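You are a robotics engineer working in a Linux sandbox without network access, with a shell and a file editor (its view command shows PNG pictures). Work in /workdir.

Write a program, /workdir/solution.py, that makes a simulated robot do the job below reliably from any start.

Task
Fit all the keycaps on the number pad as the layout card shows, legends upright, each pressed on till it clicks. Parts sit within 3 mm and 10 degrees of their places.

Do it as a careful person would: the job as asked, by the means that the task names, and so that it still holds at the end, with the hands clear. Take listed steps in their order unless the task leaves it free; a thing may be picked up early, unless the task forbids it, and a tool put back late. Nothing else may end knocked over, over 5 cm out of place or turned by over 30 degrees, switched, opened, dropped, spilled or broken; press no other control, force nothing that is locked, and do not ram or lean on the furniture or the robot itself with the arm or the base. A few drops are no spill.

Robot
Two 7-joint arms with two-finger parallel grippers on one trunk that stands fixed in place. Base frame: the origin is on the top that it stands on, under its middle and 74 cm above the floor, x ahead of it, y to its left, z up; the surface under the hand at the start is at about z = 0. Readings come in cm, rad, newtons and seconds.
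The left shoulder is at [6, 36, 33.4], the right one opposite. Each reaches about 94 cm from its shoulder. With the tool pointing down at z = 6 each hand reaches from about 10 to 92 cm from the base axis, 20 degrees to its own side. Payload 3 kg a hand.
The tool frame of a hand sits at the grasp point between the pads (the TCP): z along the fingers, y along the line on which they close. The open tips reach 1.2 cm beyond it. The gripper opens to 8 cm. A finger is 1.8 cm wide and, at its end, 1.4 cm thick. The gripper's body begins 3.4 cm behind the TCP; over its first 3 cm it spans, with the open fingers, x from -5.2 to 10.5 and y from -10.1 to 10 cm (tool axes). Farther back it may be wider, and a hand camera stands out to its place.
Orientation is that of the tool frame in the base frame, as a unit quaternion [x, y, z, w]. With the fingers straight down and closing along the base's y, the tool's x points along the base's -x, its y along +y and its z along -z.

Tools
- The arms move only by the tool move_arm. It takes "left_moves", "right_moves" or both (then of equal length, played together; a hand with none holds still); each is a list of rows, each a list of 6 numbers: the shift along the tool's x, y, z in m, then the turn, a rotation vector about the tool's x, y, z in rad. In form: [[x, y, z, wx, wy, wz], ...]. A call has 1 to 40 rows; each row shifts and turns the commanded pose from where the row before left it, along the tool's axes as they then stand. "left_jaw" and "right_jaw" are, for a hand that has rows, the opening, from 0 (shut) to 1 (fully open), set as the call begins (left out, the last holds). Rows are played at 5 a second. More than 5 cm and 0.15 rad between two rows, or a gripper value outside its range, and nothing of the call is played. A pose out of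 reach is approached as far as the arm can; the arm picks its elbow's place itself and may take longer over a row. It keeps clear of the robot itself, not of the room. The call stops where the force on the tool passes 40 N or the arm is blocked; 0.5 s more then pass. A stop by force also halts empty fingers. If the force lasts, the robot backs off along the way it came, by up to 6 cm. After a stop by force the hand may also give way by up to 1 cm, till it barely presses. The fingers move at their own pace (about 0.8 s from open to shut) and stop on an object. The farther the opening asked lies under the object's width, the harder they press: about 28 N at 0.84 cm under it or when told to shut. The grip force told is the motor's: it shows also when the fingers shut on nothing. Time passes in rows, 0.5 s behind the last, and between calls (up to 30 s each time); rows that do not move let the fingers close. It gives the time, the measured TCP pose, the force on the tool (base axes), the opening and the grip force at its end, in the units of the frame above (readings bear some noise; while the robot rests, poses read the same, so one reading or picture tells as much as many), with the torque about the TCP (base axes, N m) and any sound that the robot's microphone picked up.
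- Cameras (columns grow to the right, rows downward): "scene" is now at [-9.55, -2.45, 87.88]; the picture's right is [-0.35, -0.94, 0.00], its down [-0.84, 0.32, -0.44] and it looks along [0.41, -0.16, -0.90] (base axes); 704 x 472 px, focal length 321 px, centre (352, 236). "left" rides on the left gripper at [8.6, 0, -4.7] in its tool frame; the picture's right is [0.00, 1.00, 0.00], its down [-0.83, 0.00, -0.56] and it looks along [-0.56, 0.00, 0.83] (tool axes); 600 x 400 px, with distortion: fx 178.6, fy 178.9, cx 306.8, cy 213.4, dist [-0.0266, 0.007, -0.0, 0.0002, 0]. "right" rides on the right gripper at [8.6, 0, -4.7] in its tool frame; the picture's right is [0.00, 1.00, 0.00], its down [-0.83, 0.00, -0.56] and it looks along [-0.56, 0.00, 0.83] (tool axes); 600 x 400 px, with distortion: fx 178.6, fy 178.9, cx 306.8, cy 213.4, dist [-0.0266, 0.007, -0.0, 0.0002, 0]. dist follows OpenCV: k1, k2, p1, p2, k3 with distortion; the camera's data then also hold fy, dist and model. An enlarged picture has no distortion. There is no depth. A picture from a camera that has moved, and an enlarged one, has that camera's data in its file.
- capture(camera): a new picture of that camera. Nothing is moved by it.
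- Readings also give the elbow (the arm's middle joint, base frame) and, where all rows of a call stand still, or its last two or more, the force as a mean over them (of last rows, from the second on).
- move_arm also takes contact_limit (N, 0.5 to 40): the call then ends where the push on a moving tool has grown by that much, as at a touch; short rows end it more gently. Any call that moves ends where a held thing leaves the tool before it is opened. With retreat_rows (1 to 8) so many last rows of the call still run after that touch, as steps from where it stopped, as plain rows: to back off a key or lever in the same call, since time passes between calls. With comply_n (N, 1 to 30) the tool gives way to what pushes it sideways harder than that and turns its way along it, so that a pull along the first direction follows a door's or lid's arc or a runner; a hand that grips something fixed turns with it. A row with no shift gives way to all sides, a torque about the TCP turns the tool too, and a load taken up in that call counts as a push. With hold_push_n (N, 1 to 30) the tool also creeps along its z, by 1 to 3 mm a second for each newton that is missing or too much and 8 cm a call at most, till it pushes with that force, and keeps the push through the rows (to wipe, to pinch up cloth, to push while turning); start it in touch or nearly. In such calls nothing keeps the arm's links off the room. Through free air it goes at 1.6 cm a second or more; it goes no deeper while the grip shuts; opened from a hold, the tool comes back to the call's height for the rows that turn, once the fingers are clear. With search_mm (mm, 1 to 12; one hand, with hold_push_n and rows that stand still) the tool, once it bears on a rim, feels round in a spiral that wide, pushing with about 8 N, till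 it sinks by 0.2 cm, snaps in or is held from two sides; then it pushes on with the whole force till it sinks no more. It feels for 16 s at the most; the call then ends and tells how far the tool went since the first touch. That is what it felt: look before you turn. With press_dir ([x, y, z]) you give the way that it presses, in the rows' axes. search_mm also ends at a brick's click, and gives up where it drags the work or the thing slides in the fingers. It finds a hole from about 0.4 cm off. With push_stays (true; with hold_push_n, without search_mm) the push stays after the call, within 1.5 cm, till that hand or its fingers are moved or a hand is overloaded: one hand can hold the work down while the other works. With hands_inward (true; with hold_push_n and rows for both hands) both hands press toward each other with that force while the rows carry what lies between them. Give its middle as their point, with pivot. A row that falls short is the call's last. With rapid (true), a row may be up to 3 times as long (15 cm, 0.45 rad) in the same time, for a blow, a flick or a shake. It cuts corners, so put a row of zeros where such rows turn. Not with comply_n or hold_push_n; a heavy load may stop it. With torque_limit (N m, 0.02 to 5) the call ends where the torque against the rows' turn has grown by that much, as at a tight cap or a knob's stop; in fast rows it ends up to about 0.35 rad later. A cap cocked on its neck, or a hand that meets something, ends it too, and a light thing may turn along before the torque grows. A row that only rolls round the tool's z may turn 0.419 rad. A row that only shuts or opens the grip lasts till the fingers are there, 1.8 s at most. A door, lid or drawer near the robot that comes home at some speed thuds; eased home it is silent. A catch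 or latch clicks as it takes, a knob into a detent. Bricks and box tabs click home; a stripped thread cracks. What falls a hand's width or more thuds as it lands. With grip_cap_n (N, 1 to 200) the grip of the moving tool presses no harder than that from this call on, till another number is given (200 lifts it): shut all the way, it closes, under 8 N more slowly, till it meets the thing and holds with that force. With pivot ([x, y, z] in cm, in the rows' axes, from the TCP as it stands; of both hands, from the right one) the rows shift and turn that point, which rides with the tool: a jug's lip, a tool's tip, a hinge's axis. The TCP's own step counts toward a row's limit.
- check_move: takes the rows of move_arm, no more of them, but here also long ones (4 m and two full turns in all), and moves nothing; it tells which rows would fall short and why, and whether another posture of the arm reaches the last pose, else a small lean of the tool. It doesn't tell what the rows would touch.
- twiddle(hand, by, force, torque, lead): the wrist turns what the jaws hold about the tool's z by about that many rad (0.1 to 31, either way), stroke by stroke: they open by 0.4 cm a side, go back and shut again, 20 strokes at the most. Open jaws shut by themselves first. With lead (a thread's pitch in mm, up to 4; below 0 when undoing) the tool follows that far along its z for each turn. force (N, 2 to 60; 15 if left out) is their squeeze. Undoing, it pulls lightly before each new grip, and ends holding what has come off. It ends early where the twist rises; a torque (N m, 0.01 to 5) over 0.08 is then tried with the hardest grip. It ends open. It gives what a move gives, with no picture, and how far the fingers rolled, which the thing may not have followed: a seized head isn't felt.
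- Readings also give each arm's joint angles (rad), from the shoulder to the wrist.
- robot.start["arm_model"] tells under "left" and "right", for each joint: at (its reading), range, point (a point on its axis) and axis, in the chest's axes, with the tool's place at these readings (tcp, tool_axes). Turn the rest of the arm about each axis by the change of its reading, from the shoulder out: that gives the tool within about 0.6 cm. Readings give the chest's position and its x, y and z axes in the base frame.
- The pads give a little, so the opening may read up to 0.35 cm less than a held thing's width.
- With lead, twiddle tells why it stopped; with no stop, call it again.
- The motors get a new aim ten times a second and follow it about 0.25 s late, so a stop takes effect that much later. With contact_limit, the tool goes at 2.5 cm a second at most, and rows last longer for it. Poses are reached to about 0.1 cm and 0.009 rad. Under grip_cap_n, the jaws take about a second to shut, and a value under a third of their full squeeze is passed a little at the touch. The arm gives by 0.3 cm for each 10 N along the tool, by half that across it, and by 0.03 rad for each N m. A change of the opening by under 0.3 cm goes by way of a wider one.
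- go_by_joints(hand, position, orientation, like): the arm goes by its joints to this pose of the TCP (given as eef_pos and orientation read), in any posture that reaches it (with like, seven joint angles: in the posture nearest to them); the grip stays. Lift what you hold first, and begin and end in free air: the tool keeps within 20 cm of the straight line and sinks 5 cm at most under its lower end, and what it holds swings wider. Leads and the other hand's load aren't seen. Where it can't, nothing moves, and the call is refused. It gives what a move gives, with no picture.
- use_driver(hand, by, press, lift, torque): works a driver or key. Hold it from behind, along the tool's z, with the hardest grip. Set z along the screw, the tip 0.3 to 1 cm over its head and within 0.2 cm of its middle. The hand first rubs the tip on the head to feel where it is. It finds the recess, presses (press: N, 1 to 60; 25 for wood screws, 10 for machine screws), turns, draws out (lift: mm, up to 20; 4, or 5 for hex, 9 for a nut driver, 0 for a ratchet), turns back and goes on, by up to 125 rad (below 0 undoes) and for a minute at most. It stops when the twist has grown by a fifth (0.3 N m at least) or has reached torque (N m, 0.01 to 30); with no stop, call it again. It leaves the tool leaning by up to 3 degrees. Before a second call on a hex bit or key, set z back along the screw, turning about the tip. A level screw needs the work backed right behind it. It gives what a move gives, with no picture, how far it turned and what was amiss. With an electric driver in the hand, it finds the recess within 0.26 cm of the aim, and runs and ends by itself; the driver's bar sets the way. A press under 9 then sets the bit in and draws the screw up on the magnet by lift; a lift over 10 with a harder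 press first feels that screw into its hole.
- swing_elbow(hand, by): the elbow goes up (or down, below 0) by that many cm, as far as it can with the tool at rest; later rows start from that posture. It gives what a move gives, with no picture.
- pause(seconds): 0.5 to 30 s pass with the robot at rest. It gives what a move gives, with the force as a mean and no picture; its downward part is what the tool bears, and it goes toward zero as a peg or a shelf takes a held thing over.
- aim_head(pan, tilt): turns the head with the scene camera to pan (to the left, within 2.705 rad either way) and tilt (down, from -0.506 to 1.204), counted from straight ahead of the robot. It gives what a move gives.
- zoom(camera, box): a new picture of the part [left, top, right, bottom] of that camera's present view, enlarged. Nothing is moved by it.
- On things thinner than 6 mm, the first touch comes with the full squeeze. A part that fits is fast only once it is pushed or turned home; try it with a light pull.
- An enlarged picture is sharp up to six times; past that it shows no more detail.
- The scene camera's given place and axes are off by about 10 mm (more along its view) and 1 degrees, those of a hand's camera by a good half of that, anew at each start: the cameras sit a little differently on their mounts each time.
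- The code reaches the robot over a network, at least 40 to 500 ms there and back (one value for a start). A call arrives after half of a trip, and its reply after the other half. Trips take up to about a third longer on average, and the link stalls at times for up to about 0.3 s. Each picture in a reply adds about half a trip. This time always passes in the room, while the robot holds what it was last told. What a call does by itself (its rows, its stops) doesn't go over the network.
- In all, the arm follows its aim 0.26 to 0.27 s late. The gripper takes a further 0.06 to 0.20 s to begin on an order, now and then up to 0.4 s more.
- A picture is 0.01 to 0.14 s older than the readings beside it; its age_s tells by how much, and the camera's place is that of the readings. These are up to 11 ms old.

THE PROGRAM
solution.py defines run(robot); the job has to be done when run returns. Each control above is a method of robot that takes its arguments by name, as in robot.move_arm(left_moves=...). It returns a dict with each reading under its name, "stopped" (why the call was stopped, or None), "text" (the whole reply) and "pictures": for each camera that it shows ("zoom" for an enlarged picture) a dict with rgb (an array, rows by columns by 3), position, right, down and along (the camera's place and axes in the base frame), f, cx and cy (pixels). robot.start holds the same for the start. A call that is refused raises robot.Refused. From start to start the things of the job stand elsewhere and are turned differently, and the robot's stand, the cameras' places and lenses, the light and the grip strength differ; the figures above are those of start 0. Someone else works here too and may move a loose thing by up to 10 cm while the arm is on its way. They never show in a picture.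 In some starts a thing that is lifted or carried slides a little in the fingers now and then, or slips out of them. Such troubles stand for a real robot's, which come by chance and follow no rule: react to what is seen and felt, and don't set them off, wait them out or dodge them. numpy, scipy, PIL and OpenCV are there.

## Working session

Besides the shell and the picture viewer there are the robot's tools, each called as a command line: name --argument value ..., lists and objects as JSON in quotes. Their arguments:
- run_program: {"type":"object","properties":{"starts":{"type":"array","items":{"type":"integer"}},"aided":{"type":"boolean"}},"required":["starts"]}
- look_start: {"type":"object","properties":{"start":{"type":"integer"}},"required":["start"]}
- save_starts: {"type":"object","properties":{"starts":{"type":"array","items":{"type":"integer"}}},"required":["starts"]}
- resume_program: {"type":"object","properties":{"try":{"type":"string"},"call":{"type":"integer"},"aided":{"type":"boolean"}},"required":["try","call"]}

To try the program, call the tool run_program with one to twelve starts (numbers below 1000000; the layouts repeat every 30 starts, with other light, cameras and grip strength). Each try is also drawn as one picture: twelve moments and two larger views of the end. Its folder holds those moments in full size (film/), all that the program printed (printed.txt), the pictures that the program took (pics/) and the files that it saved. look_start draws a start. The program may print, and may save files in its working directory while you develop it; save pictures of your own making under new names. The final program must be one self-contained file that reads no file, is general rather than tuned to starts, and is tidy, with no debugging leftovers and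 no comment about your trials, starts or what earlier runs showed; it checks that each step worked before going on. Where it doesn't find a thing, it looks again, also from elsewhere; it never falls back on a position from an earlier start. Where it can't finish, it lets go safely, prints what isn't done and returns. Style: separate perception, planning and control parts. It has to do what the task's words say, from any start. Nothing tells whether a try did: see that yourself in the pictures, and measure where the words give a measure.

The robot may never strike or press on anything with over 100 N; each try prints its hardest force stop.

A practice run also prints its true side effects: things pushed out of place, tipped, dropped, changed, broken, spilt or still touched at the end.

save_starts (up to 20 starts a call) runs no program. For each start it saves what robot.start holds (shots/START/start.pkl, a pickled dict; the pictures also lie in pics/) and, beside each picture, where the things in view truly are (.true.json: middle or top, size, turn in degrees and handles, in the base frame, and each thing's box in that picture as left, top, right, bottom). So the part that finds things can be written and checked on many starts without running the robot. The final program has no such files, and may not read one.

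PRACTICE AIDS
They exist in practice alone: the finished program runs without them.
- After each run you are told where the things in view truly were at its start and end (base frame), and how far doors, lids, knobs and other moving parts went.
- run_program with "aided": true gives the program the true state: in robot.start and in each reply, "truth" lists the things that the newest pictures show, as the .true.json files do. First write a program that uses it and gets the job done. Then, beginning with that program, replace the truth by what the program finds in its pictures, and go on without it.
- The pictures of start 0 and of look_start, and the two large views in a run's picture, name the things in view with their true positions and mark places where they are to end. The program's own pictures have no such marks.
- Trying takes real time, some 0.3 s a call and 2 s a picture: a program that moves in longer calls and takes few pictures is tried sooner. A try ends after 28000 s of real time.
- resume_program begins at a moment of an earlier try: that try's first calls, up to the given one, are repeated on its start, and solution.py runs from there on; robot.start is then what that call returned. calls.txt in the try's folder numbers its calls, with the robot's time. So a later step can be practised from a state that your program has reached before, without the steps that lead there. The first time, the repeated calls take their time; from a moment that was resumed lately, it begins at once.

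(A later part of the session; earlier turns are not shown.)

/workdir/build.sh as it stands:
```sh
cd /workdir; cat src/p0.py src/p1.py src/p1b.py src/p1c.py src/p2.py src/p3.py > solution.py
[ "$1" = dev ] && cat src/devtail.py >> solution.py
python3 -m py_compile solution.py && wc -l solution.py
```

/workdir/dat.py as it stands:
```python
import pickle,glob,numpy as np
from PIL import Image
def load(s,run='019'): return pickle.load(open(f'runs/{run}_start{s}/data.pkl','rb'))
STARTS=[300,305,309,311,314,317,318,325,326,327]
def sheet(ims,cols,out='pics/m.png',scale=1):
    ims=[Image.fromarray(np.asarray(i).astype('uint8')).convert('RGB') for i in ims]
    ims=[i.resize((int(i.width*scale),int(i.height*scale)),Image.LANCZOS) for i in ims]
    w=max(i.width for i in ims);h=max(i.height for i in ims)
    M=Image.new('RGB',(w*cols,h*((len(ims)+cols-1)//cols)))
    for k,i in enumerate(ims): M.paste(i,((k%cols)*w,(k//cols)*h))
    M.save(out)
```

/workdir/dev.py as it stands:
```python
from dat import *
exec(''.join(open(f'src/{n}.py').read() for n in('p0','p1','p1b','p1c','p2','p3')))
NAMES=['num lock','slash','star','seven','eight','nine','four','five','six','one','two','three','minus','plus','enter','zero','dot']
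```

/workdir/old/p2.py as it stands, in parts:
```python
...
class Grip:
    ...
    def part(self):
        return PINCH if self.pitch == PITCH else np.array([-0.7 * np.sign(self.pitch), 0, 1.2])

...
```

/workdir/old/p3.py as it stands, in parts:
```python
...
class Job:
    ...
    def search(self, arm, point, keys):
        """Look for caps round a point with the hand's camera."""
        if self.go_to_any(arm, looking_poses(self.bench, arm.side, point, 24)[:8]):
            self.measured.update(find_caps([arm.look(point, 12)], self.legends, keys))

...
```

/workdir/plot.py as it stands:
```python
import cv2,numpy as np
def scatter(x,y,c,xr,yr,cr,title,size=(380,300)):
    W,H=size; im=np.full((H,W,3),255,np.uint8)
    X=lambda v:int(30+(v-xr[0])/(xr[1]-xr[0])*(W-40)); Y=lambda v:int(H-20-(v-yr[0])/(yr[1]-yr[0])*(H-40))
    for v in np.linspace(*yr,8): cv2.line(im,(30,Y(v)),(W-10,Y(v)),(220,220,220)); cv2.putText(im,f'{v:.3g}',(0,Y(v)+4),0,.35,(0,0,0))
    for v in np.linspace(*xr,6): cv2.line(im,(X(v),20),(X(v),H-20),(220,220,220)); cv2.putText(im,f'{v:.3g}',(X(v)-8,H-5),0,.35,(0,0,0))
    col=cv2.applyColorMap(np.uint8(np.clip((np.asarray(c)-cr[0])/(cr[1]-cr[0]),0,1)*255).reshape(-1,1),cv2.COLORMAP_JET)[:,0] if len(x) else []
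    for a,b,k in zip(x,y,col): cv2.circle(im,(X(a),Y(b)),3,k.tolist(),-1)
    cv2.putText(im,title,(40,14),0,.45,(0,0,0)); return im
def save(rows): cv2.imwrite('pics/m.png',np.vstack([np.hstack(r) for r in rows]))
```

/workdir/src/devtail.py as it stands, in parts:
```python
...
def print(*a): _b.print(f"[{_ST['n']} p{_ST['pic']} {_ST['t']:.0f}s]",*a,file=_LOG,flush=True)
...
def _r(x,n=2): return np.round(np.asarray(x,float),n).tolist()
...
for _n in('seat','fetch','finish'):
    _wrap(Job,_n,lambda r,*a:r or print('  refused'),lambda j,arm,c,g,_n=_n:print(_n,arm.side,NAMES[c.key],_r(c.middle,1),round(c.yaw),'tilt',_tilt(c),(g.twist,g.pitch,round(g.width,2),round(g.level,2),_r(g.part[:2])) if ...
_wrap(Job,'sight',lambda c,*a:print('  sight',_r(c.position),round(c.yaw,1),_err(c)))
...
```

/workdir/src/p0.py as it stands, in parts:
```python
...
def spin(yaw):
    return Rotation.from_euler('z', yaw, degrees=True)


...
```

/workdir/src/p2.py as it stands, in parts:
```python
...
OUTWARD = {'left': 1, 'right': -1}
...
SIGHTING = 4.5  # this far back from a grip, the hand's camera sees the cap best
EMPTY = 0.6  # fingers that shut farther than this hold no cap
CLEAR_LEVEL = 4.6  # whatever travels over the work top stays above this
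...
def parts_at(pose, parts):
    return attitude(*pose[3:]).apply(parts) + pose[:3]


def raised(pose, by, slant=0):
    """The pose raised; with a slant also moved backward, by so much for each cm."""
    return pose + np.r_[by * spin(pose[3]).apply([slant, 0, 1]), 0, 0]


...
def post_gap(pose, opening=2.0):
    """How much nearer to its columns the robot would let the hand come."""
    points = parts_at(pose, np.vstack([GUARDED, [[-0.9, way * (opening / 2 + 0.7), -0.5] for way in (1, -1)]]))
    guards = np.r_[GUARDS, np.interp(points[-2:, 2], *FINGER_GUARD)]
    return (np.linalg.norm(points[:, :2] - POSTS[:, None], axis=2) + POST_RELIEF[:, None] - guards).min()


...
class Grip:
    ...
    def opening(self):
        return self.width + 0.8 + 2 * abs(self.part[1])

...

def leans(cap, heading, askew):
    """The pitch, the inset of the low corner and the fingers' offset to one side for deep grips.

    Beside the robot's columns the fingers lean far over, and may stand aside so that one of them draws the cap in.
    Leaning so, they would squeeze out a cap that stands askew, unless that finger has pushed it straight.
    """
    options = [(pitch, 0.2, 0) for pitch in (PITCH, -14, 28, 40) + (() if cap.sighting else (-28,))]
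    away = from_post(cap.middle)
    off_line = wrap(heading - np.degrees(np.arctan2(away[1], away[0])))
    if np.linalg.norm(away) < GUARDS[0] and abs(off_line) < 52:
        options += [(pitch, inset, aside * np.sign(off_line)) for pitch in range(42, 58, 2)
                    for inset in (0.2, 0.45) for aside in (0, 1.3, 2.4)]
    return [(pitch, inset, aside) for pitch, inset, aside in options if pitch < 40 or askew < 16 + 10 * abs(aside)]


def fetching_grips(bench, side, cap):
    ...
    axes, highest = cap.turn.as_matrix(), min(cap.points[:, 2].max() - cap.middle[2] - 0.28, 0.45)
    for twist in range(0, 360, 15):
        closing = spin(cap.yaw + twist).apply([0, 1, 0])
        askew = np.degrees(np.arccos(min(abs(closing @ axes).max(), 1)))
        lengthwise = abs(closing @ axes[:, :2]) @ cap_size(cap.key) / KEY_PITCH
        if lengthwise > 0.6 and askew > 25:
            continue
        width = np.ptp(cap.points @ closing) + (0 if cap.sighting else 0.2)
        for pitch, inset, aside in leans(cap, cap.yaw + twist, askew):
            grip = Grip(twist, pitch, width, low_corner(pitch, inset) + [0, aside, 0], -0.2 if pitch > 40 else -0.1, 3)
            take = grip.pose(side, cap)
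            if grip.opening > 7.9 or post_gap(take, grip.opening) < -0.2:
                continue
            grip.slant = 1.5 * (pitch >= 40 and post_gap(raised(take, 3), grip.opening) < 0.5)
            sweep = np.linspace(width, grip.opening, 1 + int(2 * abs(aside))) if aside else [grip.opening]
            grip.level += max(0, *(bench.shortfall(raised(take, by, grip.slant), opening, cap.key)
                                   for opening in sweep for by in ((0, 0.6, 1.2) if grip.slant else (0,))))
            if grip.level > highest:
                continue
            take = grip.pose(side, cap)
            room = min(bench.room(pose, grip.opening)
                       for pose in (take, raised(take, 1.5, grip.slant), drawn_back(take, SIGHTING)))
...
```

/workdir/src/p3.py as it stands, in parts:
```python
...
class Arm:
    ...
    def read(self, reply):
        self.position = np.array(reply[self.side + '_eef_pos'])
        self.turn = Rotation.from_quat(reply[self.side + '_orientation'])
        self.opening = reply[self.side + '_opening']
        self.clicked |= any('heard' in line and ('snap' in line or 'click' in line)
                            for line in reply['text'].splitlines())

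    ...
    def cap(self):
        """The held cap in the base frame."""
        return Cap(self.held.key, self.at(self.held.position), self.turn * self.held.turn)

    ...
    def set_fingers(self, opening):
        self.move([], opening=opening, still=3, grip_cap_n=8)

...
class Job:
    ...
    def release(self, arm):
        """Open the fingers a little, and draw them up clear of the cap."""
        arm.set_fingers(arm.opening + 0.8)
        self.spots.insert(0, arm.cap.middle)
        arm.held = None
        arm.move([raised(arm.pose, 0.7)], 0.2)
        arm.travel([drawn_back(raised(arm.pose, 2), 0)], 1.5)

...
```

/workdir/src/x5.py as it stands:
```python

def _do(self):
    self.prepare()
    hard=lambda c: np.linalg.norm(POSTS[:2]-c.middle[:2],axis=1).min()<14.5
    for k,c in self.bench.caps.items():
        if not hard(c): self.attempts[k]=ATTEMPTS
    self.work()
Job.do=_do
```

```bash
cd /workdir && python3 - <<'E'
p=open('src/p2.py').read()
p=p.replace("def leans(cap, heading, askew):","def leans(cap, heading, askew, width):")
p=p.replace('''        options += [(pitch, inset, aside * np.sign(off_line)) for pitch in range(42, 58, 2)
                    for inset in (0.2, 0.45) for aside in (0, 1.3, 2.4)]
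    return [(pitch, inset, aside) for pitch, inset, aside in options if pitch < 40 or askew < 16 + 10 * abs(aside)]
''','''        widest = np.sign(off_line) * (FULL_OPENING - FINGER_PLAY - width) / 2
        options += [(pitch, inset, share * widest) for pitch in (32, 36, *range(41, 58, 2))
                    for inset in (0.2, 0.45) for share in (0, 0.5, 1)]
    return [(pitch, inset, aside) for pitch, inset, aside in options if pitch < 30 or askew < 16 + 10 * abs(aside)]
''')
p=p.replace("leans(cap, cap.yaw + twist, askew):","leans(cap, cap.yaw + twist, askew, width):")
p=p.replace("if grip.opening > 7.9 or post_gap(take, grip.opening) < -0.2:","if post_gap(take, grip.opening) < -0.2:")
p=p.replace("grip.slant = 1.5 * (pitch >= 40 and post_gap","grip.slant = 1.5 * (pitch > 30 and post_gap")
p=p.replace("return self.width + 0.8 + 2 * abs(self.part[1])","return self.width + FINGER_PLAY + 2 * abs(self.part[1])")
p=p.replace("EMPTY = 0.6 ","FULL_OPENING, FINGER_PLAY = 7.9, 0.8\nEMPTY = 0.6 ")
open('src/p2.py','w').write(p)
p=open('src/p3.py').read()
p=p.replace("arm.set_fingers(arm.opening + 0.8)","arm.set_fingers(arm.opening + FINGER_PLAY)")
open('src/p3.py','w').write(p)
p=open('src/devtail.py').read()
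p=p.replace("_r(g.part[:2]))","_r(g.part[:2]),g.slant)")
open('src/devtail.py','w').write(p)
E
python3 v15.py 2>&1 | grep -E "^(14|17 num|9 three|327 four|324)"; sh build.sh dev; cat src/x5.py >> solution.py
```

```text
9 three [ 3.8 24.8] 54 5.8 [(4.6, 'l', -66, 15, 55, 1, -0.15, 0.62), (4.6, 'l', -66, 15, 53, 2, -0.2, 1.12), (4.7, 'l', -66, 15, 55, 2, -0.15, 1.43)]
14 17 seen
14 slash [17.3 33.9] 35 6.6 [(6.2, 'l', -3, 15, 55, 2, 0.25, 0.74), (6.3, 'l', -3, 15, 55, 2, 0.25, 0.5), (6.4, 'l', -48, 60, 51, -2, -0.2, 0.91)]
14 eight [ 4.2 22. ] 48 4.4 [(3.8, 'r', -132, 60, 41, -2, -0.2, 1.8), (3.8, 'r', -132, 60, 32, -2, -0.1, 0.78), (3.9, 'r', -132, 60, 36, -2, -0.1, 1.2)]
17 num lock [17.8 35.8] 7 11.9 [(6.7, 'l', -41, 15, 43, -2, -0.16, 0.42), (6.9, 'l', -41, 15, 43, -2, -0.16, 0.28), (7.6, 'l', -41, 15, 45, -2, -0.01, 0.64)]
324 enter [ 9.1 25.1] 32 3.2 [(4.7, 'l', -92, 0, 57, -1, 0.1, 0.71), (5.0, 'l', -92, 0, 55, -1, -0.15, 0.55), (5.2, 'l', -92, 0, 57, 0, 0.1, 0.66)]
327 four [  7.8 -24.9] 39 4.9 [(4.1, 'r', 86, 0, 57, 2, 0.1, 0.64), (4.3, 'r', 86, 0, 57, 0, 0.1, 0.58), (4.4, 'r', 86, 0, 57, 1, 0.1, 0.66)]
1855 solution.py
```

run_program --starts '[14,17,9,24,27,21]' --aided true

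```text
start 14: the program ran to its end; ended at 366 s after 253 calls; force stops 0; side effects: none; picture: runs/037_start14/film.png
truly, at the start (base frame, cm): number pad middle [27.8, 8.5, 1.1], turned -90.0 degrees; num lock keycap middle [18.2, 7.9, 0.6], turned 147.0 degrees; slash keycap middle [17.3, 33.9, 0.6], turned -18.0 degrees; star keycap middle [16.7, -10.6, 0.6], turned -21.0 degrees; minus keycap middle [12.5, 2.3, 0.6], turned -154.0 degrees; seven keycap middle [34.6, -13.4, 1.0], turned -173.0 degrees; eight keycap middle [4.2, 22.0, 0.6], turned 78.0 degrees; nine keycap middle [45.6, 34.1, 0.6], turned 55.0 degrees; plus keycap middle [13.9, -2.5, 0.6], turned 30.0 degrees; four keycap middle [30.2, -23.0, 0.6], turned -57.0 degrees; five keycap middle [30.8, 18.0, 1.0], turned -161.0 degrees; six keycap middle [40.3, 7.6, 0.6], turned 28.0 degrees; one keycap middle [28.1, 21.7, 1.0], turned 64.0 degrees; two keycap middle [38.0, 12.9, 0.6], turned -27.0 degrees; three keycap middle [28.2, 37.3, 0.6], turned 57.0 degrees; enter keycap middle [34.6, 30.2, 1.0], turned -172.0 degrees
truly, at the end (base frame, cm): number pad middle [27.8, 8.5, 1.1], turned -90.0 degrees; num lock keycap middle [18.2, 7.9, 0.6], turned 147.0 degrees; slash keycap middle [18.1, 39.7, 0.6], turned -19.0 degrees; star keycap middle [16.7, -10.6, 0.6], turned -21.0 degrees; minus keycap middle [12.5, 2.3, 0.6], turned -154.0 degrees; seven keycap middle [34.6, -13.4, 1.0], turned -173.0 degrees; eight keycap middle [29.3, 9.5, 2.8], turned -90.0 degrees; nine keycap middle [45.6, 34.1, 0.6], turned 55.0 degrees; plus keycap middle [13.9, -2.5, 0.6], turned 30.0 degrees; four keycap middle [30.2, -23.0, 0.6], turned -57.0 degrees; five keycap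 middle [30.8, 18.0, 1.0], turned -161.0 degrees; six keycap middle [40.3, 7.6, 0.6], turned 28.0 degrees; one keycap middle [28.1, 21.7, 1.0], turned 64.0 degrees; two keycap middle [38.0, 12.9, 0.6], turned -27.0 degrees; three keycap middle [28.2, 37.3, 0.6], turned 57.0 degrees; enter keycap middle [34.6, 30.2, 1.0], turned -172.0 degrees
3 events; s in row 1, column 1; row 1, column 2; row 1, column 3; row 2, column 1; row 2, column 3; row 3, column 1; row 3, column 2; row 3, column 3; row 4, column 1; row 4, column 2; row 4, column 3; row 1, column 4; row 2, column 4; row 4, column 4; row 5, column 1; row 5, column 3
[253 p59 366s] real 424

start 17: the program ran to its end; ended at 332 s after 192 calls; force stops 0; side effects: none; picture: runs/037_start17/film.png
truly, at the start (base frame, cm): number pad middle [27.8, 3.5, 1.1], turned -90.0 degrees; num lock keycap middle [17.8, 35.8, 0.6], turned 34.0 degrees; slash keycap middle [45.0, 30.2, 0.6], turned -85.0 degrees; star keycap middle [18.9, -24.5, 0.6], turned 11.0 degrees; minus keycap middle [38.2, 3.9, 0.6], turned -136.0 degrees; seven keycap middle [33.4, -17.5, 1.0], turned -173.0 degrees; nine keycap middle [42.9, 19.1, 0.6], turned 159.0 degrees; plus keycap middle [15.4, -3.4, 0.6], turned 14.0 degrees; six keycap middle [13.3, 7.1, 0.6], turned 58.0 degrees; one keycap middle [40.0, 13.0, 0.6], turned -169.0 degrees; two keycap middle [42.3, 2.7, 0.6], turned -13.0 degrees; three keycap middle [36.5, 24.7, 1.0], turned 77.0 degrees; enter keycap middle [26.3, 18.9, 1.0], turned -96.0 degrees; zero keycap middle [23.3, -12.6, 1.0], turned -86.0 degrees; dot keycap middle [33.5, 34.1, 0.6], turned -9.0 degrees; layout card middle [56.3, 5.9, 13.3], turned -92.0 degrees
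truly, at the end (base frame, cm): number pad middle [27.8, 3.5, 1.1], turned -90.0 degrees; num lock keycap middle [31.2, 6.4, 2.8], turned -90.0 degrees; slash keycap middle [45.0, 30.2, 0.6], turned -85.0 degrees; star keycap middle [18.9, -24.5, 0.6], turned 11.0 degrees; minus keycap middle [38.2, 3.9, 0.6], turned -136.0 degrees; seven keycap middle [33.4, -17.5, 1.0], turned -173.0 degrees; eight keycap middle [34.4, -30.0, 0.6], turned -150.0 degrees; nine keycap middle [42.9, 19.1, 0.6], turned 159.0 degrees; plus keycap middle [15.4, -3.4, 0.6], turned 14.0 degrees; four keycap middle [31.8, -25.0, 0.6], turned 43.0 degrees; five keycap middle [22.9, 13.1, 1.0], turned -114.0 degrees; six keycap middle [13.3, 7.1, 0.6], turned 58.0 degrees; one keycap middle [40.0, 13.0, 0.6], turned -169.0 degrees; two keycap middle [42.3, 2.7, 0.6], turned -13.0 degrees; three keycap middle [36.5, 24.7, 1.0], turned 77.0 degrees; enter keycap middle [26.3, 18.9, 1.0], turned -96.0 degrees
1 events; s in row 1, column 2; row 1, column 3; row 2, column 1; row 2, column 2; row 2, column 3; row 3, column 1; row 3, column 2; row 3, column 3; row 4, column 1; row 4, column 2; row 4, column 3; row 1, column 4; row 2, column 4; row 4, column 4; row 5, column 1; row 5, column 3
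[192 p52 332s] real 399

start 9: the program ran to its end; ended at 597 s after 288 calls; force stops 0; side effects: none; picture: runs/037_start9/film.png
truly, at the start (base frame, cm): number pad middle [27.8, 3.5, 1.1], turned -90.0 degrees; num lock keycap middle [37.2, 25.0, 1.0], turned 177.0 degrees; slash keycap middle [19.5, -1.4, 0.6], turned -85.0 degrees; star keycap middle [12.0, -25.5, 0.6], turned 123.0 degrees; minus keycap middle [12.7, -2.0, 0.6], turned -138.0 degrees; seven keycap middle [34.6, -18.4, 1.0], turned -173.0 degrees; eight keycap middle [36.5, -14.1, 1.0], turned -136.0 degrees; nine keycap middle [42.6, 11.5, 0.6], turned 56.0 degrees; plus keycap middle [7.4, -7.3, 0.6], turned -138.0 degrees; four keycap middle [16.2, -11.6, 0.6], turned -63.0 degrees; five keycap middle [37.8, 9.2, 0.6], turned 66.0 degrees; six keycap middle [23.2, 19.8, 1.0], turned 39.0 degrees; one keycap middle [28.9, 31.8, 0.6], turned 166.0 degrees; two keycap middle [44.2, -16.3, 0.6], turned 12.0 degrees; three keycap middle [3.8, 24.8, 0.6], turned 99.0 degrees; enter keycap middle [17.0, 5.1, 0.6], turned 167.0 degrees
truly, at the end (base frame, cm): number pad middle [27.8, 3.5, 1.1], turned -90.0 degrees; num lock keycap middle [37.2, 25.0, 1.0], turned 177.0 degrees; slash keycap middle [19.5, -1.4, 0.6], turned -85.0 degrees; star keycap middle [31.2, 2.5, 2.8], turned -90.0 degrees; minus keycap middle [12.7, -2.0, 0.6], turned -138.0 degrees; seven keycap middle [34.6, -18.4, 1.0], turned -173.0 degrees; eight keycap middle [36.5, -14.1, 1.0], turned -136.0 degrees; nine keycap middle [42.6, 11.5, 0.6], turned 56.0 degrees; plus keycap middle [7.4, -7.3, 0.6], turned -138.0 degrees; four keycap middle [16.2, -11.6, 0.6], turned -63.0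 degrees; five keycap middle [37.8, 9.2, 0.6], turned 66.0 degrees; six keycap middle [23.2, 19.8, 1.0], turned 39.0 degrees; one keycap middle [28.9, 31.8, 0.6], turned 166.0 degrees; two keycap middle [44.2, -16.3, 0.6], turned 12.0 degrees; three keycap middle [0.0, 26.2, 0.6], turned 88.0 degrees; enter keycap middle [17.0, 5.1, 0.6], turned 167.0 degrees
4 events; s in row 1, column 1; row 1, column 2; row 2, column 1; row 2, column 2; row 2, column 3; row 3, column 1; row 3, column 2; row 3, column 3; row 4, column 1; row 4, column 2; row 4, column 3; row 1, column 4; row 2, column 4; row 4, column 4; row 5, column 1; row 5, column 3
[288 p55 597s] real 856

start 24: the program ran to its end; ended at 291 s after 186 calls; force stops 0; side effects: none; picture: runs/037_start24/film.png
truly, at the start (base frame, cm): number pad middle [27.8, 3.5, 1.1], turned -90.0 degrees; num lock keycap middle [27.8, 19.5, 1.0], turned -116.0 degrees; slash keycap middle [41.5, 16.7, 0.6], turned 93.0 degrees; star keycap middle [30.4, -30.2, 0.6], turned -79.0 degrees; minus keycap middle [22.2, -7.9, 1.0], turned -15.0 degrees; seven keycap middle [34.6, -18.4, 1.0], turned -173.0 degrees; eight keycap middle [42.7, 2.1, 0.6], turned -15.0 degrees; nine keycap middle [21.5, 20.4, 1.0], turned 80.0 degrees; plus keycap middle [12.0, -15.4, 0.6], turned 67.0 degrees; four keycap middle [37.9, 1.0, 0.6], turned 80.0 degrees; five keycap middle [13.5, -3.1, 0.6], turned 91.0 degrees; one keycap middle [11.4, 13.5, 0.6], turned -139.0 degrees; two keycap middle [42.8, -16.1, 0.6], turned -43.0 degrees; three keycap middle [42.2, 28.2, 0.6], turned 71.0 degrees; enter keycap middle [9.1, 25.1, 0.6], turned 88.0 degrees; zero keycap middle [24.5, -13.4, 1.0], turned -87.0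 degrees
truly, at the end (base frame, cm): number pad middle [27.8, 3.5, 1.1], turned -90.0 degrees; num lock keycap middle [27.8, 19.5, 1.0], turned -116.0 degrees; slash keycap middle [41.5, 16.7, 0.6], turned 93.0 degrees; star keycap middle [30.4, -30.2, 0.6], turned -79.0 degrees; minus keycap middle [22.2, -7.9, 1.0], turned -15.0 degrees; seven keycap middle [34.6, -18.4, 1.0], turned -173.0 degrees; eight keycap middle [42.7, 2.1, 0.6], turned -15.0 degrees; nine keycap middle [21.5, 20.4, 1.0], turned 80.0 degrees; plus keycap middle [12.0, -15.4, 0.6], turned 67.0 degrees; five keycap middle [13.5, -3.1, 0.6], turned 91.0 degrees; one keycap middle [11.4, 13.5, 0.6], turned -139.0 degrees; two keycap middle [42.8, -16.1, 0.6], turned -43.0 degrees; three keycap middle [42.2, 28.2, 0.6], turned 71.0 degrees; enter keycap middle [24.5, 0.6, 2.8], turned -90.0 degrees; zero keycap middle [24.5, -13.4, 1.0], turned -87.0 degrees; dot keycap middle [13.3, 1.4, 0.6], turned 160.0 degrees
0 events; s in row 1, column 1; row 1, column 2; row 1, column 3; row 2, column 1; row 2, column 2; row 2, column 3; row 3, column 1; row 3, column 2; row 3, column 3; row 4, column 1; row 4, column 2; row 4, column 3; row 1, column 4; row 2, column 4; row 5, column 1; row 5, column 3
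[186 p51 291s] real 351

start 27: the program ran to its end; ended at 241 s after 178 calls; force stops 0; side effects: none; picture: runs/037_start27/film.png
truly, at the start (base frame, cm): number pad middle [27.8, -6.5, 1.1], turned -90.0 degrees; num lock keycap middle [40.5, 19.7, 0.6], turned 27.0 degrees; slash keycap middle [33.8, 8.2, 1.0], turned 79.0 degrees; star keycap middle [39.3, -10.2, 0.6], turned -88.0 degrees; minus keycap middle [8.4, -19.2, 0.6], turned 165.0 degrees; seven keycap middle [34.6, -28.4, 1.0], turned -173.0 degrees; eight keycap middle [16.9, 4.9, 0.6], turned -56.0 degrees; nine keycap middle [17.9, -16.6, 0.6], turned 79.0 degrees; plus keycap middle [27.6, -39.2, 0.6], turned -61.0 degrees; four keycap middle [7.8, -24.9, 0.6], turned -94.0 degrees; five keycap middle [18.7, -7.2, 0.6], turned -122.0 degrees; six keycap middle [31.1, 16.0, 1.0], turned -2.0 degrees; one keycap middle [36.3, -5.8, 0.6], turned 107.0 degrees; two keycap middle [36.4, -1.6, 0.6], turned 166.0 degrees; three keycap middle [42.4, 4.4, 0.6], turned 43.0 degrees; enter keycap middle [5.9, 7.2, 0.6], turned -54.0 degrees
truly, at the end (base frame, cm): number pad middle [27.8, -6.5, 1.1], turned -90.0 degrees; num lock keycap middle [40.5, 19.7, 0.6], turned 27.0 degrees; slash keycap middle [33.8, 8.2, 1.0], turned 79.0 degrees; star keycap middle [39.3, -10.2, 0.6], turned -88.0 degrees; minus keycap middle [8.4, -19.2, 0.6], turned 165.0 degrees; seven keycap middle [34.6, -28.4, 1.0], turned -173.0 degrees; eight keycap middle [16.9, 4.9, 0.6], turned -56.0 degrees; nine keycap middle [17.9, -16.6, 0.6], turned 79.0 degrees; plus keycap middle [27.6, -39.2, 0.6], turned -61.0 degrees; four keycap middle [27.4, -3.6, 2.8], turned -90.0 degrees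; five keycap middle [18.7, -7.2, 0.6], turned -122.0 degrees; six keycap middle [31.1, 16.0, 1.0], turned -2.0 degrees; one keycap middle [36.3, -5.8, 0.6], turned 107.0 degrees; two keycap middle [36.4, -1.6, 0.6], turned 166.0 degrees; three keycap middle [42.4, 4.4, 0.6], turned 43.0 degrees; enter keycap middle [5.9, 7.2, 0.6], turned -54.0 degrees
0 events; s in row 1, column 1; row 1, column 2; row 1, column 3; row 2, column 1; row 2, column 2; row 2, column 3; row 3, column 2; row 3, column 3; row 4, column 1; row 4, column 2; row 4, column 3; row 1, column 4; row 2, column 4; row 4, column 4; row 5, column 1; row 5, column 3
[178 p51 241s] real 285

start 21: the program ran to its end; ended at 310 s after 220 calls; force stops 0; side effects: none; picture: runs/037_start21/film.png
truly, at the start (base frame, cm): number pad middle [27.8, 3.5, 1.1], turned -90.0 degrees; num lock keycap middle [13.4, 0.8, 0.6], turned -171.0 degrees; slash keycap middle [40.4, 13.1, 0.6], turned 69.0 degrees; star keycap middle [12.0, 9.7, 0.6], turned -147.0 degrees; minus keycap middle [17.0, -21.8, 0.6], turned -164.0 degrees; seven keycap middle [34.6, -18.4, 1.0], turned -173.0 degrees; eight keycap middle [37.4, 2.9, 0.6], turned 13.0 degrees; nine keycap middle [30.5, 28.5, 1.0], turned -152.0 degrees; plus keycap middle [11.3, -24.9, 0.6], turned -19.0 degrees; four keycap middle [17.3, 1.8, 0.6], turned -158.0 degrees; five keycap middle [43.6, 1.3, 0.6], turned -143.0 degrees; six keycap middle [43.6, 23.5, 0.6], turned 40.0 degrees; one keycap middle [16.8, 22.2, 0.6], turned 36.0 degrees; two keycap middle [36.5, -11.4, 1.0], turned -148.0 degrees; three keycap middle [15.1, 14.0, 0.6], turned 167.0 degrees; enter keycap middle [25.5, 20.9, 1.0], turned -32.0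 degrees
truly, at the end (base frame, cm): number pad middle [27.8, 3.5, 1.1], turned -90.0 degrees; num lock keycap middle [13.4, 0.8, 0.6], turned -171.0 degrees; slash keycap middle [40.4, 13.1, 0.6], turned 69.0 degrees; star keycap middle [12.0, 9.7, 0.6], turned -147.0 degrees; minus keycap middle [17.0, -21.8, 0.6], turned -164.0 degrees; seven keycap middle [34.6, -18.4, 1.0], turned -173.0 degrees; eight keycap middle [37.4, 2.9, 0.6], turned 13.0 degrees; nine keycap middle [30.5, 28.5, 1.0], turned -152.0 degrees; plus keycap middle [28.4, 0.6, 2.8], turned -92.0 degrees; four keycap middle [17.3, 1.8, 0.6], turned -158.0 degrees; five keycap middle [43.6, 1.3, 0.6], turned -143.0 degrees; six keycap middle [43.6, 23.5, 0.6], turned 40.0 degrees; one keycap middle [16.8, 22.2, 0.6], turned 36.0 degrees; two keycap middle [36.5, -11.4, 1.0], turned -148.0 degrees; three keycap middle [15.1, 14.0, 0.6], turned 167.0 degrees; enter keycap middle [25.5, 20.9, 1.0], turned -32.0 degrees
0 events; Not done: the caps in row 1, column 1; row 1, column 2; row 1, column 3; row 2, column 1; row 2, column 2; row 2, column 3; row 3, column 1; row 3, column 2; row 3, column 3; row 4, column 1; row 4, column 2; row 4, column 3; row 1, column 4; row 4, column 4; row 5, column 1
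[220 p56 310s] real 395
```

```bash
cd /workdir && for s in 14 9 17; do echo == $s; grep -v refused runs/037_start$s/log.txt | grep -vE "calibrated|track|Not done" | sed 's/np.float64//g' | cut -c1-210 | awk '/fetch/{last=$0; n++; next} {if(last){print last, "("n")"; last=""; n=0}; print}' | tail -n +5 | head -60; done
```

```text
== 14
[100 p30 105s]   still missing []
[100 p30 105s] fetch right eight [4.1, 22.0, 0.6] 78 tilt 0 (150, 32, 2.38, -0.1, [-0.73, -2.36], 0.0) (2)
[103 p31 113s]   sight [4.16, 22.04, 0.0] 78.1 ('err', [-0.04, 0.04, -0.03], 0.1, 'tilt', 0)
[108 p31 120s]     lower 5 False pinch 0.6 F [0.5, 0.1, 0.7] 
[110 p31 127s] !! STOP stopped in row 3 (right hand): the held thing left the tool; the commanded pose is now the
[110 p31 127s] !! setback: the right arm was stopped in row 3 (right hand): the held thing left the tool; the commanded pose is
[112 p31 131s]   enter right
[116 p31 141s] scan [6.0, 19.5, 0.0] ['eight']
[119 p32 144s]   spots [[9.0, 23.6, 0.7]]
[119 p32 144s] inspect [9.0, 23.6, 0.7] ['eight']
[122 p33 145s]   still missing []
[122 p33 145s]   enter left
[130 p33 178s] fetch left eight [8.9, 23.6, 0.6] 85 tilt 0 (180, 51, 1.8, -0.2, [-0.77, -2.65], 0.0) (1)
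[133 p34 192s]   sight [8.84, 23.71, 0.0] 85.4 ('err', [-0.06, 0.01, -0.03], 0.4, 'tilt', 0)
[136 p34 197s]     lower 5 False pinch 0.56 F [-0.9, -0.2, 0.7] 
[138 p34 206s]   held [-1.05, 0.0, 1.62] opening 1.56
[142 p34 216s]     lower 3 True pinch 0.94 F [0.5, 0.2, 1.2] 
[142 p34 216s]   release [30.91, -6.03, 0.4] tilt 1 off [1.63, -15.48, -1.84] opening 1.55
[145 p34 220s]   enter left
[147 p34 224s] inspect [30.9, -6.0, 1.0] ['eight']
[150 p35 227s]   still missing []
[150 p35 227s] seat left eight [30.9, -5.9, 1.0] 64 tilt 0 (90, 15, 1.4, 0.17, [-0.7, 0.0], 0)
[153 p36 232s]   sight [30.97, -5.88, 0.4] 64.0 ('err', [-0.03, 0.02, -0.03], 0.0, 'tilt', 0)
[156 p36 237s]     lower 5 False pinch 1.16 F [0.3, 0.0, -0.5] 
[158 p36 241s]   held [-0.86, 0.0, 1.94] opening 1.4
[166 p37 255s]     lower 4 False pinch 3.25 F [2.1, -1.5, -0.2] 
[168 p37 257s]   release [29.3, 9.43, 2.37] tilt 0 off [-0.0, -0.01, 0.13] opening 1.39
[172 p38 261s]   shows True 0.93 [0.0, 0.0, 0.0] ('err', [0.0, 0.04, -0.03], 0.2, 'tilt', 0)
[176 p38 270s]     lower 5 True pinch 3.09 F [0.5, -0.5, 1.6] click
[178 p38 272s] inspect [38.2, 12.8, 0.8] ['two']
[181 p39 274s]   still missing []
[181 p39 274s] inspect [40.4, 7.4, 0.8] ['six']
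[184 p40 276s]   still missing []
[184 p40 276s] inspect [17.0, 34.3, 0.8] ['slash']
[187 p41 279s]   still missing []
[187 p41 279s] fetch left slash [17.3, 33.9, 0.6] -17 tilt 0 (15, 55, 2.15, 0.25, [-0.79, 2.48], 1.5) (1)
[190 p42 289s]   sight [17.31, 33.9, 0.0] -17.6 ('err', [0.01, -0.0, -0.03], 0.4, 'tilt', 0)
[194 p42 295s]     lower 5 False pinch 1.0 F [-0.3, -0.5, -0.4] 
[196 p42 303s] !! setback: the fingers did not close on the cap as planned
[197 p42 305s]   enter left
[199 p42 309s] inspect [17.3, 33.9, 0.6] ['slash']
[211 p46 319s]   stray slash 4 1536 inf None
[211 p46 319s]   still missing ['slash']
[211 p46 319s] inspect [30.1, -23.9, 0.8] ['slash', 'four']
[214 p47 324s]   still missing ['slash']
[214 p47 324s] inspect [30.9, 18.2, 0.8] ['slash', 'five']
[217 p48 327s]   still missing ['slash']
[217 p48 327s] inspect [16.3, -11.1, 0.8] ['slash', 'star']
[220 p49 330s]   still missing ['slash']
[220 p49 330s] inspect [24.5, -9.0, 0.8] ['slash', 'zero']
[224 p50 334s]   still missing ['slash']
[224 p50 334s] inspect [28.1, 37.7, 0.8] ['slash', 'three']
[228 p51 338s]   still missing ['slash']
[228 p51 338s] inspect [13.5, -2.8, 0.8] ['slash', 'plus']
[231 p52 342s]   still missing ['slash']
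[231 p52 342s] inspect [45.8, 34.4, 0.8] ['slash', 'nine']
[234 p53 345s]   still missing ['slash']
[234 p53 345s] inspect [28.2, 22.0, 0.8] ['slash', 'one']
[237 p54 348s]   still missing ['slash']
[237 p54 348s] inspect [12.0, 2.2, 0.8] ['slash', 'minus']
== 9
[81 p30 120s]   still missing []
[81 p30 120s] inspect [36.7, -14.0, 0.8] ['eight']
[84 p31 124s]   still missing []
[84 p31 124s] inspect [37.4, 9.2, 0.8] ['five']
[87 p32 127s]   still missing []
[87 p32 127s] inspect [19.4, -1.6, 0.8] ['slash']
[90 p33 131s]   still missing []
[90 p33 131s] inspect [22.9, 19.6, 0.8] ['six']
[93 p34 134s]   still missing []
[93 p34 134s] inspect [12.4, -25.8, 0.8] ['star']
[96 p35 138s]   still missing []
[96 p35 138s] fetch right star [12.1, -25.6, 0.6] 123 tilt 0 (270, 53, 1.8, -0.2, [-0.78, -1.33], 1.5) (1)
[99 p36 157s]   sight [12.03, -25.57, 0.0] 123.1 ('err', [0.03, -0.07, -0.03], 0.1, 'tilt', 0)
[101 p36 163s]     lower 5 False pinch 0.57 F [-0.2, -0.4, -0.5] 
[103 p36 170s]   held [-1.03, -0.0, 1.67] opening 1.55
[107 p36 179s]     lower 3 False pinch 0.56 F [0.9, 0.0, 0.6] 
[107 p36 179s]   release [13.96, -16.91, 0.0] tilt 3 off [-17.21, -19.45, -2.24] opening 1.55
[110 p36 183s]   enter right
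[112 p36 188s] inspect [13.9, -16.9, 0.6] ['star']
[115 p37 191s]   still missing []
[115 p37 191s]   enter left
[123 p37 214s] seat left star [13.9, -17.1, 0.6] 154 tilt 0 (90, 15, 1.4, 0.17, [-0.7, 0.0], 0)
[126 p38 217s]   sight [13.9, -17.01, 0.0] 153.7 ('err', [0.0, -0.01, -0.03], -0.3, 'tilt', 0)
[129 p38 223s]     lower 5 False pinch 0.73 F [0.3, -0.6, 0.1] 
[131 p38 227s]   held [-0.88, 0.0, 1.91] opening 1.41
[137 p39 238s]     lower 4 False pinch 3.17 F [-0.7, 0.2, -1.0] 
[137 p39 238s]   release [31.21, 2.51, 2.44] tilt 0 off [0.04, 0.0, 0.2] opening 1.41
[141 p40 242s]   shows True 0.96 [0.0, 0.0, 0.0] ('err', [-0.03, 0.01, -0.03], 0.1, 'tilt', 0)
[145 p40 252s]     lower 5 True pinch 3.08 F [0.0, -0.1, 1.6] click
[147 p40 255s] inspect [3.4, 24.2, 0.8] ['three']
[150 p41 259s]   still missing []
[150 p41 259s] fetch left three [3.7, 24.8, 0.6] 100 tilt 0 (195, 55, 2.15, -0.15, [-0.64, 1.24], 1.5) (1)
[153 p42 268s]   sight [3.72, 24.82, 0.0] 99.4 ('err', [-0.08, 0.02, -0.03], 0.4, 'tilt', 0)
[156 p42 275s]     lower 5 False pinch 0.57 F [0.6, -0.2, -0.3] 
[158 p42 281s] !! setback: the fingers did not close on the cap as planned
[162 p42 285s]   enter left
[166 p42 291s] !! setback: the left hand could not be raised
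[166 p42 291s] inspect [3.7, 24.8, 0.6] ['three']
[169 p43 293s]   still missing []
[169 p43 293s] fetch left three [1.8, 25.3, 0.6] 98 tilt 0 (195, 53, 2.15, -0.2, [-0.63, 1.24], 1.5) (7)
[172 p44 306s]   sight [1.78, 25.22, 0.0] 97.9 ('err', [-0.02, 0.02, -0.03], -0.1, 'tilt', 0)
[176 p44 314s]     lower 5 False pinch 0.57 F [-0.2, 0.2, 0.5] 
[178 p44 321s] !! setback: the fingers did not close on the cap as planned
[182 p44 325s]   enter left
[186 p44 330s] !! setback: the left hand could not be raised
[186 p44 330s] inspect [1.8, 25.2, 0.6] ['three']
[189 p45 332s]   still missing []
[197 p45 332s] fetch left three [-0.0, 26.2, 0.6] 89 tilt 0 (105, 55, 2.15, -0.15, [-0.64, -2.48], 1.5) (25)
[198 p45 332s]   enter right
[232 p45 373s] fetch right three [-0.0, 26.2, 0.6] 89 tilt 0 (105, 57, 2.15, 0.1, [-0.79, -2.48], 1.5) (44)
[233 p45 373s]   enter left
[256 p45 424s] fetch left three [-0.0, 26.2, 0.6] 89 tilt 0 (105, 57, 2.15, 0.1, [-0.79, -2.48], 1.5) (35)
[257 p45 424s] inspect [44.2, -16.0, 0.8] ['two']
[260 p46 457s]   still missing []
[260 p46 457s] inspect [24.8, -13.6, 0.8] ['zero']
[263 p47 474s]   still missing []
[263 p47 474s] inspect [7.5, -7.7, 0.8] ['plus']
[266 p48 490s]   still missing []
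[266 p48 490s] inspect [42.1, 11.6, 0.8] ['nine']
[269 p49 504s]   still missing []
== 17
[81 p30 111s]   still missing []
[81 p30 111s] inspect [23.1, 13.3, 0.8] ['five']
[84 p31 114s]   still missing []
[84 p31 114s] inspect [13.2, 7.3, 0.8] ['six']
[87 p32 118s]   still missing []
[87 p32 118s] inspect [33.7, -30.4, 0.8] ['eight']
[90 p33 122s]   still missing []
[90 p33 122s] inspect [31.2, -25.3, 0.8] ['four']
[93 p34 124s]   still missing []
[93 p34 124s] inspect [45.4, 29.9, 0.8] ['slash']
[96 p35 130s]   still missing []
[96 p35 130s] inspect [18.1, -24.5, 0.8] ['star']
[99 p36 137s]   still missing []
[99 p36 137s] inspect [23.0, -12.6, 0.8] ['zero']
[102 p37 140s]   still missing []
[102 p37 140s] inspect [15.1, -3.2, 0.8] ['plus']
[105 p38 142s]   still missing []
[105 p38 142s] inspect [37.0, 24.7, 0.8] ['three']
[108 p39 146s]   still missing []
[108 p39 146s] inspect [43.2, 18.9, 0.8] ['nine']
[111 p40 149s]   still missing []
[111 p40 149s] inspect [40.1, 12.7, 0.8] ['one']
[114 p41 151s]   still missing []
[114 p41 151s] inspect [33.1, -17.9, 0.8] ['seven']
[117 p42 155s]   still missing []
[117 p42 155s] inspect [38.1, 3.7, 0.8] ['minus']
[120 p43 158s]   still missing []
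[120 p43 158s] inspect [26.6, 19.0, 0.8] ['enter']
[123 p44 161s]   still missing []
[123 p44 161s] inspect [33.9, 34.0, 0.8] ['dot']
[126 p45 165s]   still missing []
[126 p45 165s] inspect [18.2, 36.0, 0.8] ['num lock']
[130 p46 176s]   still missing []
[130 p46 176s]   enter left
[141 p46 214s] fetch left num lock [17.8, 35.7, 0.6] 34 tilt 0 (15, 55, 2.15, -0.09, [-0.64, 0.0], 1.5) (1)
[144 p47 229s]   sight [17.84, 35.78, 0.0] 34.2 ('err', [0.04, -0.02, -0.03], 0.2, 'tilt', 0)
[144 p47 229s] !! setback: there is no room for the fingers
[145 p47 231s]   enter left
[147 p47 236s] fetch left num lock [17.8, 35.8, 0.6] 34 tilt 0 (285, 43, 2.15, -0.16, [-0.57, -2.48], 1.5) (1)
[150 p48 251s]   sight [17.74, 35.79, 0.0] 34.2 ('err', [-0.06, -0.01, -0.03], 0.2, 'tilt', 0)
[153 p48 258s]     lower 5 False pinch 0.52 F [-0.1, 0.1, 0.9] 
[155 p48 266s]   held [-0.73, 0.0, 1.86] opening 1.57
[159 p48 275s]     lower 3 False pinch 0.55 F [0.5, 0.1, -1.1] 
[159 p48 275s]   release [15.09, 12.69, 0.04] tilt 0 off [-16.07, 6.33, -2.2] opening 1.57
[162 p48 279s]   enter left
[164 p48 284s] inspect [15.1, 12.7, 0.6] ['num lock']
[167 p49 286s]   still missing []
[167 p49 286s] seat left num lock [15.2, 12.7, 0.6] 57 tilt 0 (270, 15, 1.4, 0.17, [-0.7, 0.0], 0)
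[170 p50 290s]   sight [15.15, 12.63, 0.0] 56.6 ('err', [-0.05, 0.03, -0.03], -0.4, 'tilt', 0)
[172 p50 295s]     lower 5 False pinch 0.7 F [0.3, -0.2, -0.2] 
[175 p50 301s]   held [-0.86, 0.0, 1.91] opening 1.43
[181 p51 312s]     lower 4 False pinch 3.19 F [1.1, 0.8, 0.5] 
[181 p51 312s]   release [31.23, 6.4, 2.46] tilt 0 off [0.06, 0.0, 0.22] opening 1.43
[185 p52 317s]   shows True 0.96 [0.03, -0.03, 0.0] ('err', [-0.03, 0.1, -0.03], -0.1, 'tilt', 0)
[189 p52 327s]     lower 5 True pinch 3.09 F [-0.4, -0.2, 0.6] click
[192 p52 332s] real 399
```

```bash
cd /workdir && cat > v30.py <<'E'
from dev import *
from plot import *
G=sum((pickle.load(open(f'runs/036_start{s}/guard.pkl','rb')) for s in (14,9)),[])
D=[]
for side,base,op,b,lev,pitch,th,p,n,t in G:
    m=re.search(r"\(row (\d+): (.*?); short by ([\d.]+) cm and ([\d.]+) rad",t)
    if not m: continue
    u=spin(b).apply([1,0,0]); p19=p+np.r_[10*u,0,0]; pre=raised(p19,8)+[6,0,0,0,0]
    k=int(m[1])-n
    if k==-2 and 'body' in m[2]:
        q=p19+(pre-p19)*float(m[3])/10
        D.append((side==base,float(m[3]),float(m[4]),*[np.hypot(*parts_at(q,[0,0,z])[:2]) for z in(-6.3,-12,-16,-20,-24,-28)],parts_at(q,[0,0,-20])[2],*parts_at(q,[0,0,-20])[:2]*[1,OUTWARD[base]]))
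D=np.array(D); np.set_printoptions(suppress=True,linewidth=200); print(len(D)); print(D[np.argsort(D[:,6])].round(1))
E
python3 v30.py
```

```text
83
[[ 1.  10.1  0.  14.1  9.6  6.5  3.6  2.1  4.1 27.3  3.   1.9]
 [ 0.   1.3  0.  13.   8.8  6.1  4.1  3.8  5.6 21.2  3.8  1.4]
 [ 1.   3.6  0.  13.8  9.6  6.7  4.1  2.9  4.3 23.1  3.6  2. ]
 [ 1.   7.5  0.  13.8  9.6  6.8  4.2  2.6  3.7 24.8  3.3  2.6]
 [ 1.   7.4  0.  13.7  9.5  6.8  4.2  2.8  4.  23.3  3.4  2.6]
 [ 1.   7.3  0.  13.3  9.1  6.3  4.4  4.3  6.3 19.6  4.3  0.9]
 [ 1.   8.5  0.  14.1  9.9  7.   4.6  3.5  4.8 21.   4.2  1.8]
 [ 1.   9.1  0.  14.2 10.1  7.3  4.6  2.3  2.5 25.1  3.   3.4]
 [ 1.  10.   0.  14.3 10.1  7.3  4.6  2.8  3.6 22.9  3.7  2.7]
 [ 1.   8.4  0.  14.1 10.   7.3  4.6  2.6  3.  23.5  3.3  3.2]
 [ 1.   1.7  0.  13.2  9.4  6.8  4.7  3.6  4.4 21.   3.4  3.2]
 [ 1.   5.   0.  13.   9.   6.4  4.7  4.7  6.5 18.7  4.4  1.5]
 [ 1.   6.1  0.  13.7  9.8  7.1  4.7  3.2  3.8 21.9  3.5  3.1]
 [ 1.   1.5  0.  13.9  9.6  6.8  4.7  4.5  6.3 18.   4.7  0.8]
 [ 1.   2.6  0.  13.1  9.   6.4  4.8  5.   7.  17.8  4.8  0.6]
 [ 1.   7.4  0.  14.1 10.2  7.5  4.8  2.5  2.1 24.3  2.9  3.8]
 [ 1.   7.5  0.  13.7  9.4  6.7  4.8  4.9  6.9 20.1  4.8  0.4]
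 [ 1.   7.5  0.  14.  10.1  7.4  4.9  2.9  2.9 22.6  3.3  3.6]
 [ 1.   6.2  0.  14.6 10.1  7.2  5.   4.5  6.3 17.4  4.9  0.7]
 [ 1.   3.9  0.  14.4 10.3  7.6  5.   3.2  3.6 20.6  4.2  2.8]
 [ 1.   3.7  0.  13.3  9.1  6.6  5.   5.4  7.4 16.   5.   0.3]
 [ 1.   5.9  0.  14.  10.2  7.6  5.1  2.9  2.3 22.5  3.1  4.1]
 [ 1.   1.5  0.  15.4 11.   7.9  5.1  3.3  4.  20.4  4.5  2.4]
 [ 0.   6.7  0.  14.9 10.7  7.8  5.1  3.2  3.4 21.4  4.3  2.8]
 [ 1.   8.   0.  15.1 10.9  8.   5.2  2.7  2.4 23.8  3.9  3.4]
 [ 1.   5.9  0.  14.  10.3  7.7  5.2  3.1  2.6 21.5  3.4  3.9]
 [ 1.   1.6  0.  13.6  9.6  7.1  5.2  4.9  6.3 16.2  5.   1.3]
 [ 0.   6.7  0.  15.4 11.1  8.1  5.3  3.2  3.5 21.7  4.6  2.6]
 [ 1.   5.8  0.  15.7 11.1  8.   5.3  3.8  4.8 19.5  5.   1.7]
 [ 0.   2.7  0.  14.4 10.5  7.9  5.3  3.1  2.4 22.2  3.7  3.8]
 [ 1.   4.4  0.  14.1 10.3  7.8  5.3  3.4  3.1 20.   3.9  3.7]
 [ 1.   6.   0.  14.7 10.8  8.1  5.3  2.7  0.8 26.8  3.   4.4]
 [ 1.   2.3  0.  13.8  9.6  7.   5.4  5.5  7.3 15.1  5.3  0.4]
 [ 1.   3.1  0.  14.4 10.4  7.7  5.4  4.   4.5 17.6  4.8  2.5]
 [ 1.   3.6  0.  13.9 10.4  7.9  5.4  2.9  0.8 26.   1.8  5.1]
 [ 1.   1.2  0.  13.1  9.2  6.9  5.4  5.7  7.4 15.   5.4  0.9]
 [ 1.   6.1  0.  15.5 11.3  8.4  5.5  2.7  1.6 25.7  3.8  3.9]
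 [ 1.   8.5  0.  14.5 10.7  8.1  5.5  3.   1.5 24.   2.9  4.7]
 [ 1.   1.2  0.  13.7 10.   7.6  5.5  4.1  4.3 17.4  4.4  3.3]
 [ 1.   9.8  0.  16.1 11.6  8.5  5.5  2.6  1.8 25.8  4.1  3.6]
 [ 1.   7.6  0.  14.4 10.7  8.1  5.5  2.9  0.5 26.8  2.1  5.1]
 [ 0.   2.   0.  14.3 10.5  7.9  5.5  3.8  3.7 18.2  4.4  3.3]
 [ 1.   1.9  0.  14.5 10.4  7.8  5.5  4.4  5.2 16.4  5.1  2.1]
 [ 1.   0.3  0.  14.1 10.3  7.8  5.5  4.   4.  17.6  4.5  3.2]
 [ 1.   1.4  0.  14.3 10.6  8.1  5.6  3.1  1.3 23.9  2.9  4.7]
 [ 1.   3.3  0.  14.1 10.6  8.1  5.6  3.3  1.7 22.1  2.9  4.8]
 [ 1.   6.5  0.  14.4 10.7  8.2  5.6  3.2  1.7 22.6  3.2  4.6]
 [ 1.   4.9  0.  14.8 11.   8.3  5.7  3.4  2.2 20.8  4.   4.1]
 [ 0.   6.9  0.  14.4 10.8  8.2  5.7  3.3  1.5 23.2  2.8  5. ]
 [ 1.   2.2  0.  14.  10.6  8.3  6.   3.8  2.2 20.7  2.4  5.5]
 [ 1.   4.   0.  16.4 11.9  8.8  6.   3.9  4.1 17.5  5.4  2.6]
 [ 1.   5.1  0.  16.  11.8  8.9  6.1  3.6  2.7 19.5  4.9  3.6]
 [ 0.   6.5  0.  16.1 11.8  8.9  6.1  3.6  2.7 20.   4.9  3.5]
 [ 1.   1.1  0.  14.  10.7  8.4  6.1  4.   2.4 20.   2.3  5.6]
 [ 1.   2.8  0.  15.  11.2  8.7  6.1  3.7  2.1 20.2  4.   4.6]
 [ 1.   6.6  0.  16.8 12.3  9.2  6.1  3.3  2.  22.9  4.8  3.8]
 [ 1.   1.2  0.  12.9  9.2  7.2  6.4  7.1  9.  15.   6.4  0.4]
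 [ 1.   0.6  0.  13.1  9.2  7.3  6.5  7.5  9.6 14.1  6.5 -0.4]
 [ 1.   0.4  0.  15.9 12.   9.3  6.6  4.2  2.9 17.4  5.   4.3]
 [ 1.   8.6  0.  15.7 11.9  9.3  6.6  4.   1.3 23.7  3.4  5.7]
 [ 1.   0.5  0.  12.5  8.9  7.1  6.7  7.8  9.9 13.4  6.7  0.1]
 [ 1.   2.6  0.  14.8 11.4  9.1  6.7  4.4  2.  21.2  2.7  6.2]
 [ 1.  10.   0.  17.8 13.2  9.9  6.7  3.7  1.7 21.8  5.3  4.1]
 [ 1.   1.1  0.  13.1  9.5  7.7  7.   7.8  9.7 14.1  7.   0.2]
 [ 1.   9.2  0.  15.1 11.6  9.3  7.   5.   3.6 30.5  0.5  7. ]
 [ 0.   8.4  0.  16.5 12.5  9.8  7.   4.4  2.  23.4  3.3  6.2]
 [ 1.   1.7  0.  16.3 12.5  9.8  7.1  4.4  1.8 21.6  3.5  6.1]
 [ 1.   6.1  0.  16.9 12.9 10.   7.1  4.3  1.4 20.8  4.3  5.7]
 [ 1.   1.6  0.  17.7 13.1 10.   7.2  5.   4.6 13.8  6.5  3. ]
 [ 0.   7.5  0.  15.6 12.   9.6  7.2  4.8  2.8 23.6  2.3  6.8]
 [ 1.   0.3  0.  16.8 12.8 10.   7.3  4.7  2.6 16.3  5.2  5.2]
 [ 1.   4.3  0.  17.3 13.2 10.2  7.3  4.5  2.  19.   5.2  5.2]
 [ 1.   9.7  0.  16.9 12.9 10.1  7.4  4.8  2.9 23.7  2.9  6.7]
 [ 1.   4.   0.  18.3 13.8 10.6  7.5  4.6  2.4 18.2  5.9  4.7]
 [ 1.   7.1  0.  16.  12.4  9.9  7.6  5.5  4.2 23.7  1.5  7.4]
 [ 1.   3.9  0.  16.7 12.9 10.2  7.6  5.1  3.  20.7  2.9  7. ]
 [ 1.   4.3  0.  16.4 12.7 10.1  7.6  5.2  3.3 20.4  2.6  7.2]
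 [ 1.   9.4  0.  15.3 12.   9.7  7.6  5.8  4.5 25.2  0.4  7.6]
 [ 0.   0.9  0.  13.1  9.9  8.3  7.7  8.3  9.9 16.3  7.5  1.8]
 [ 1.   9.2  0.  15.5 12.1  9.8  7.8  6.1  5.3 26.6  0.1  7.8]
 [ 1.   4.9  0.  15.5 12.2  9.9  7.8  5.8  4.3 22.2  1.2  7.7]
 [ 1.   2.9  0.  16.5 12.8 10.3  7.8  5.4  3.4 19.4  2.7  7.3]
 [ 0.   1.1  0.  14.  12.  11.5 11.9 13.1 14.9 15.7 11.7  2.3]]
```

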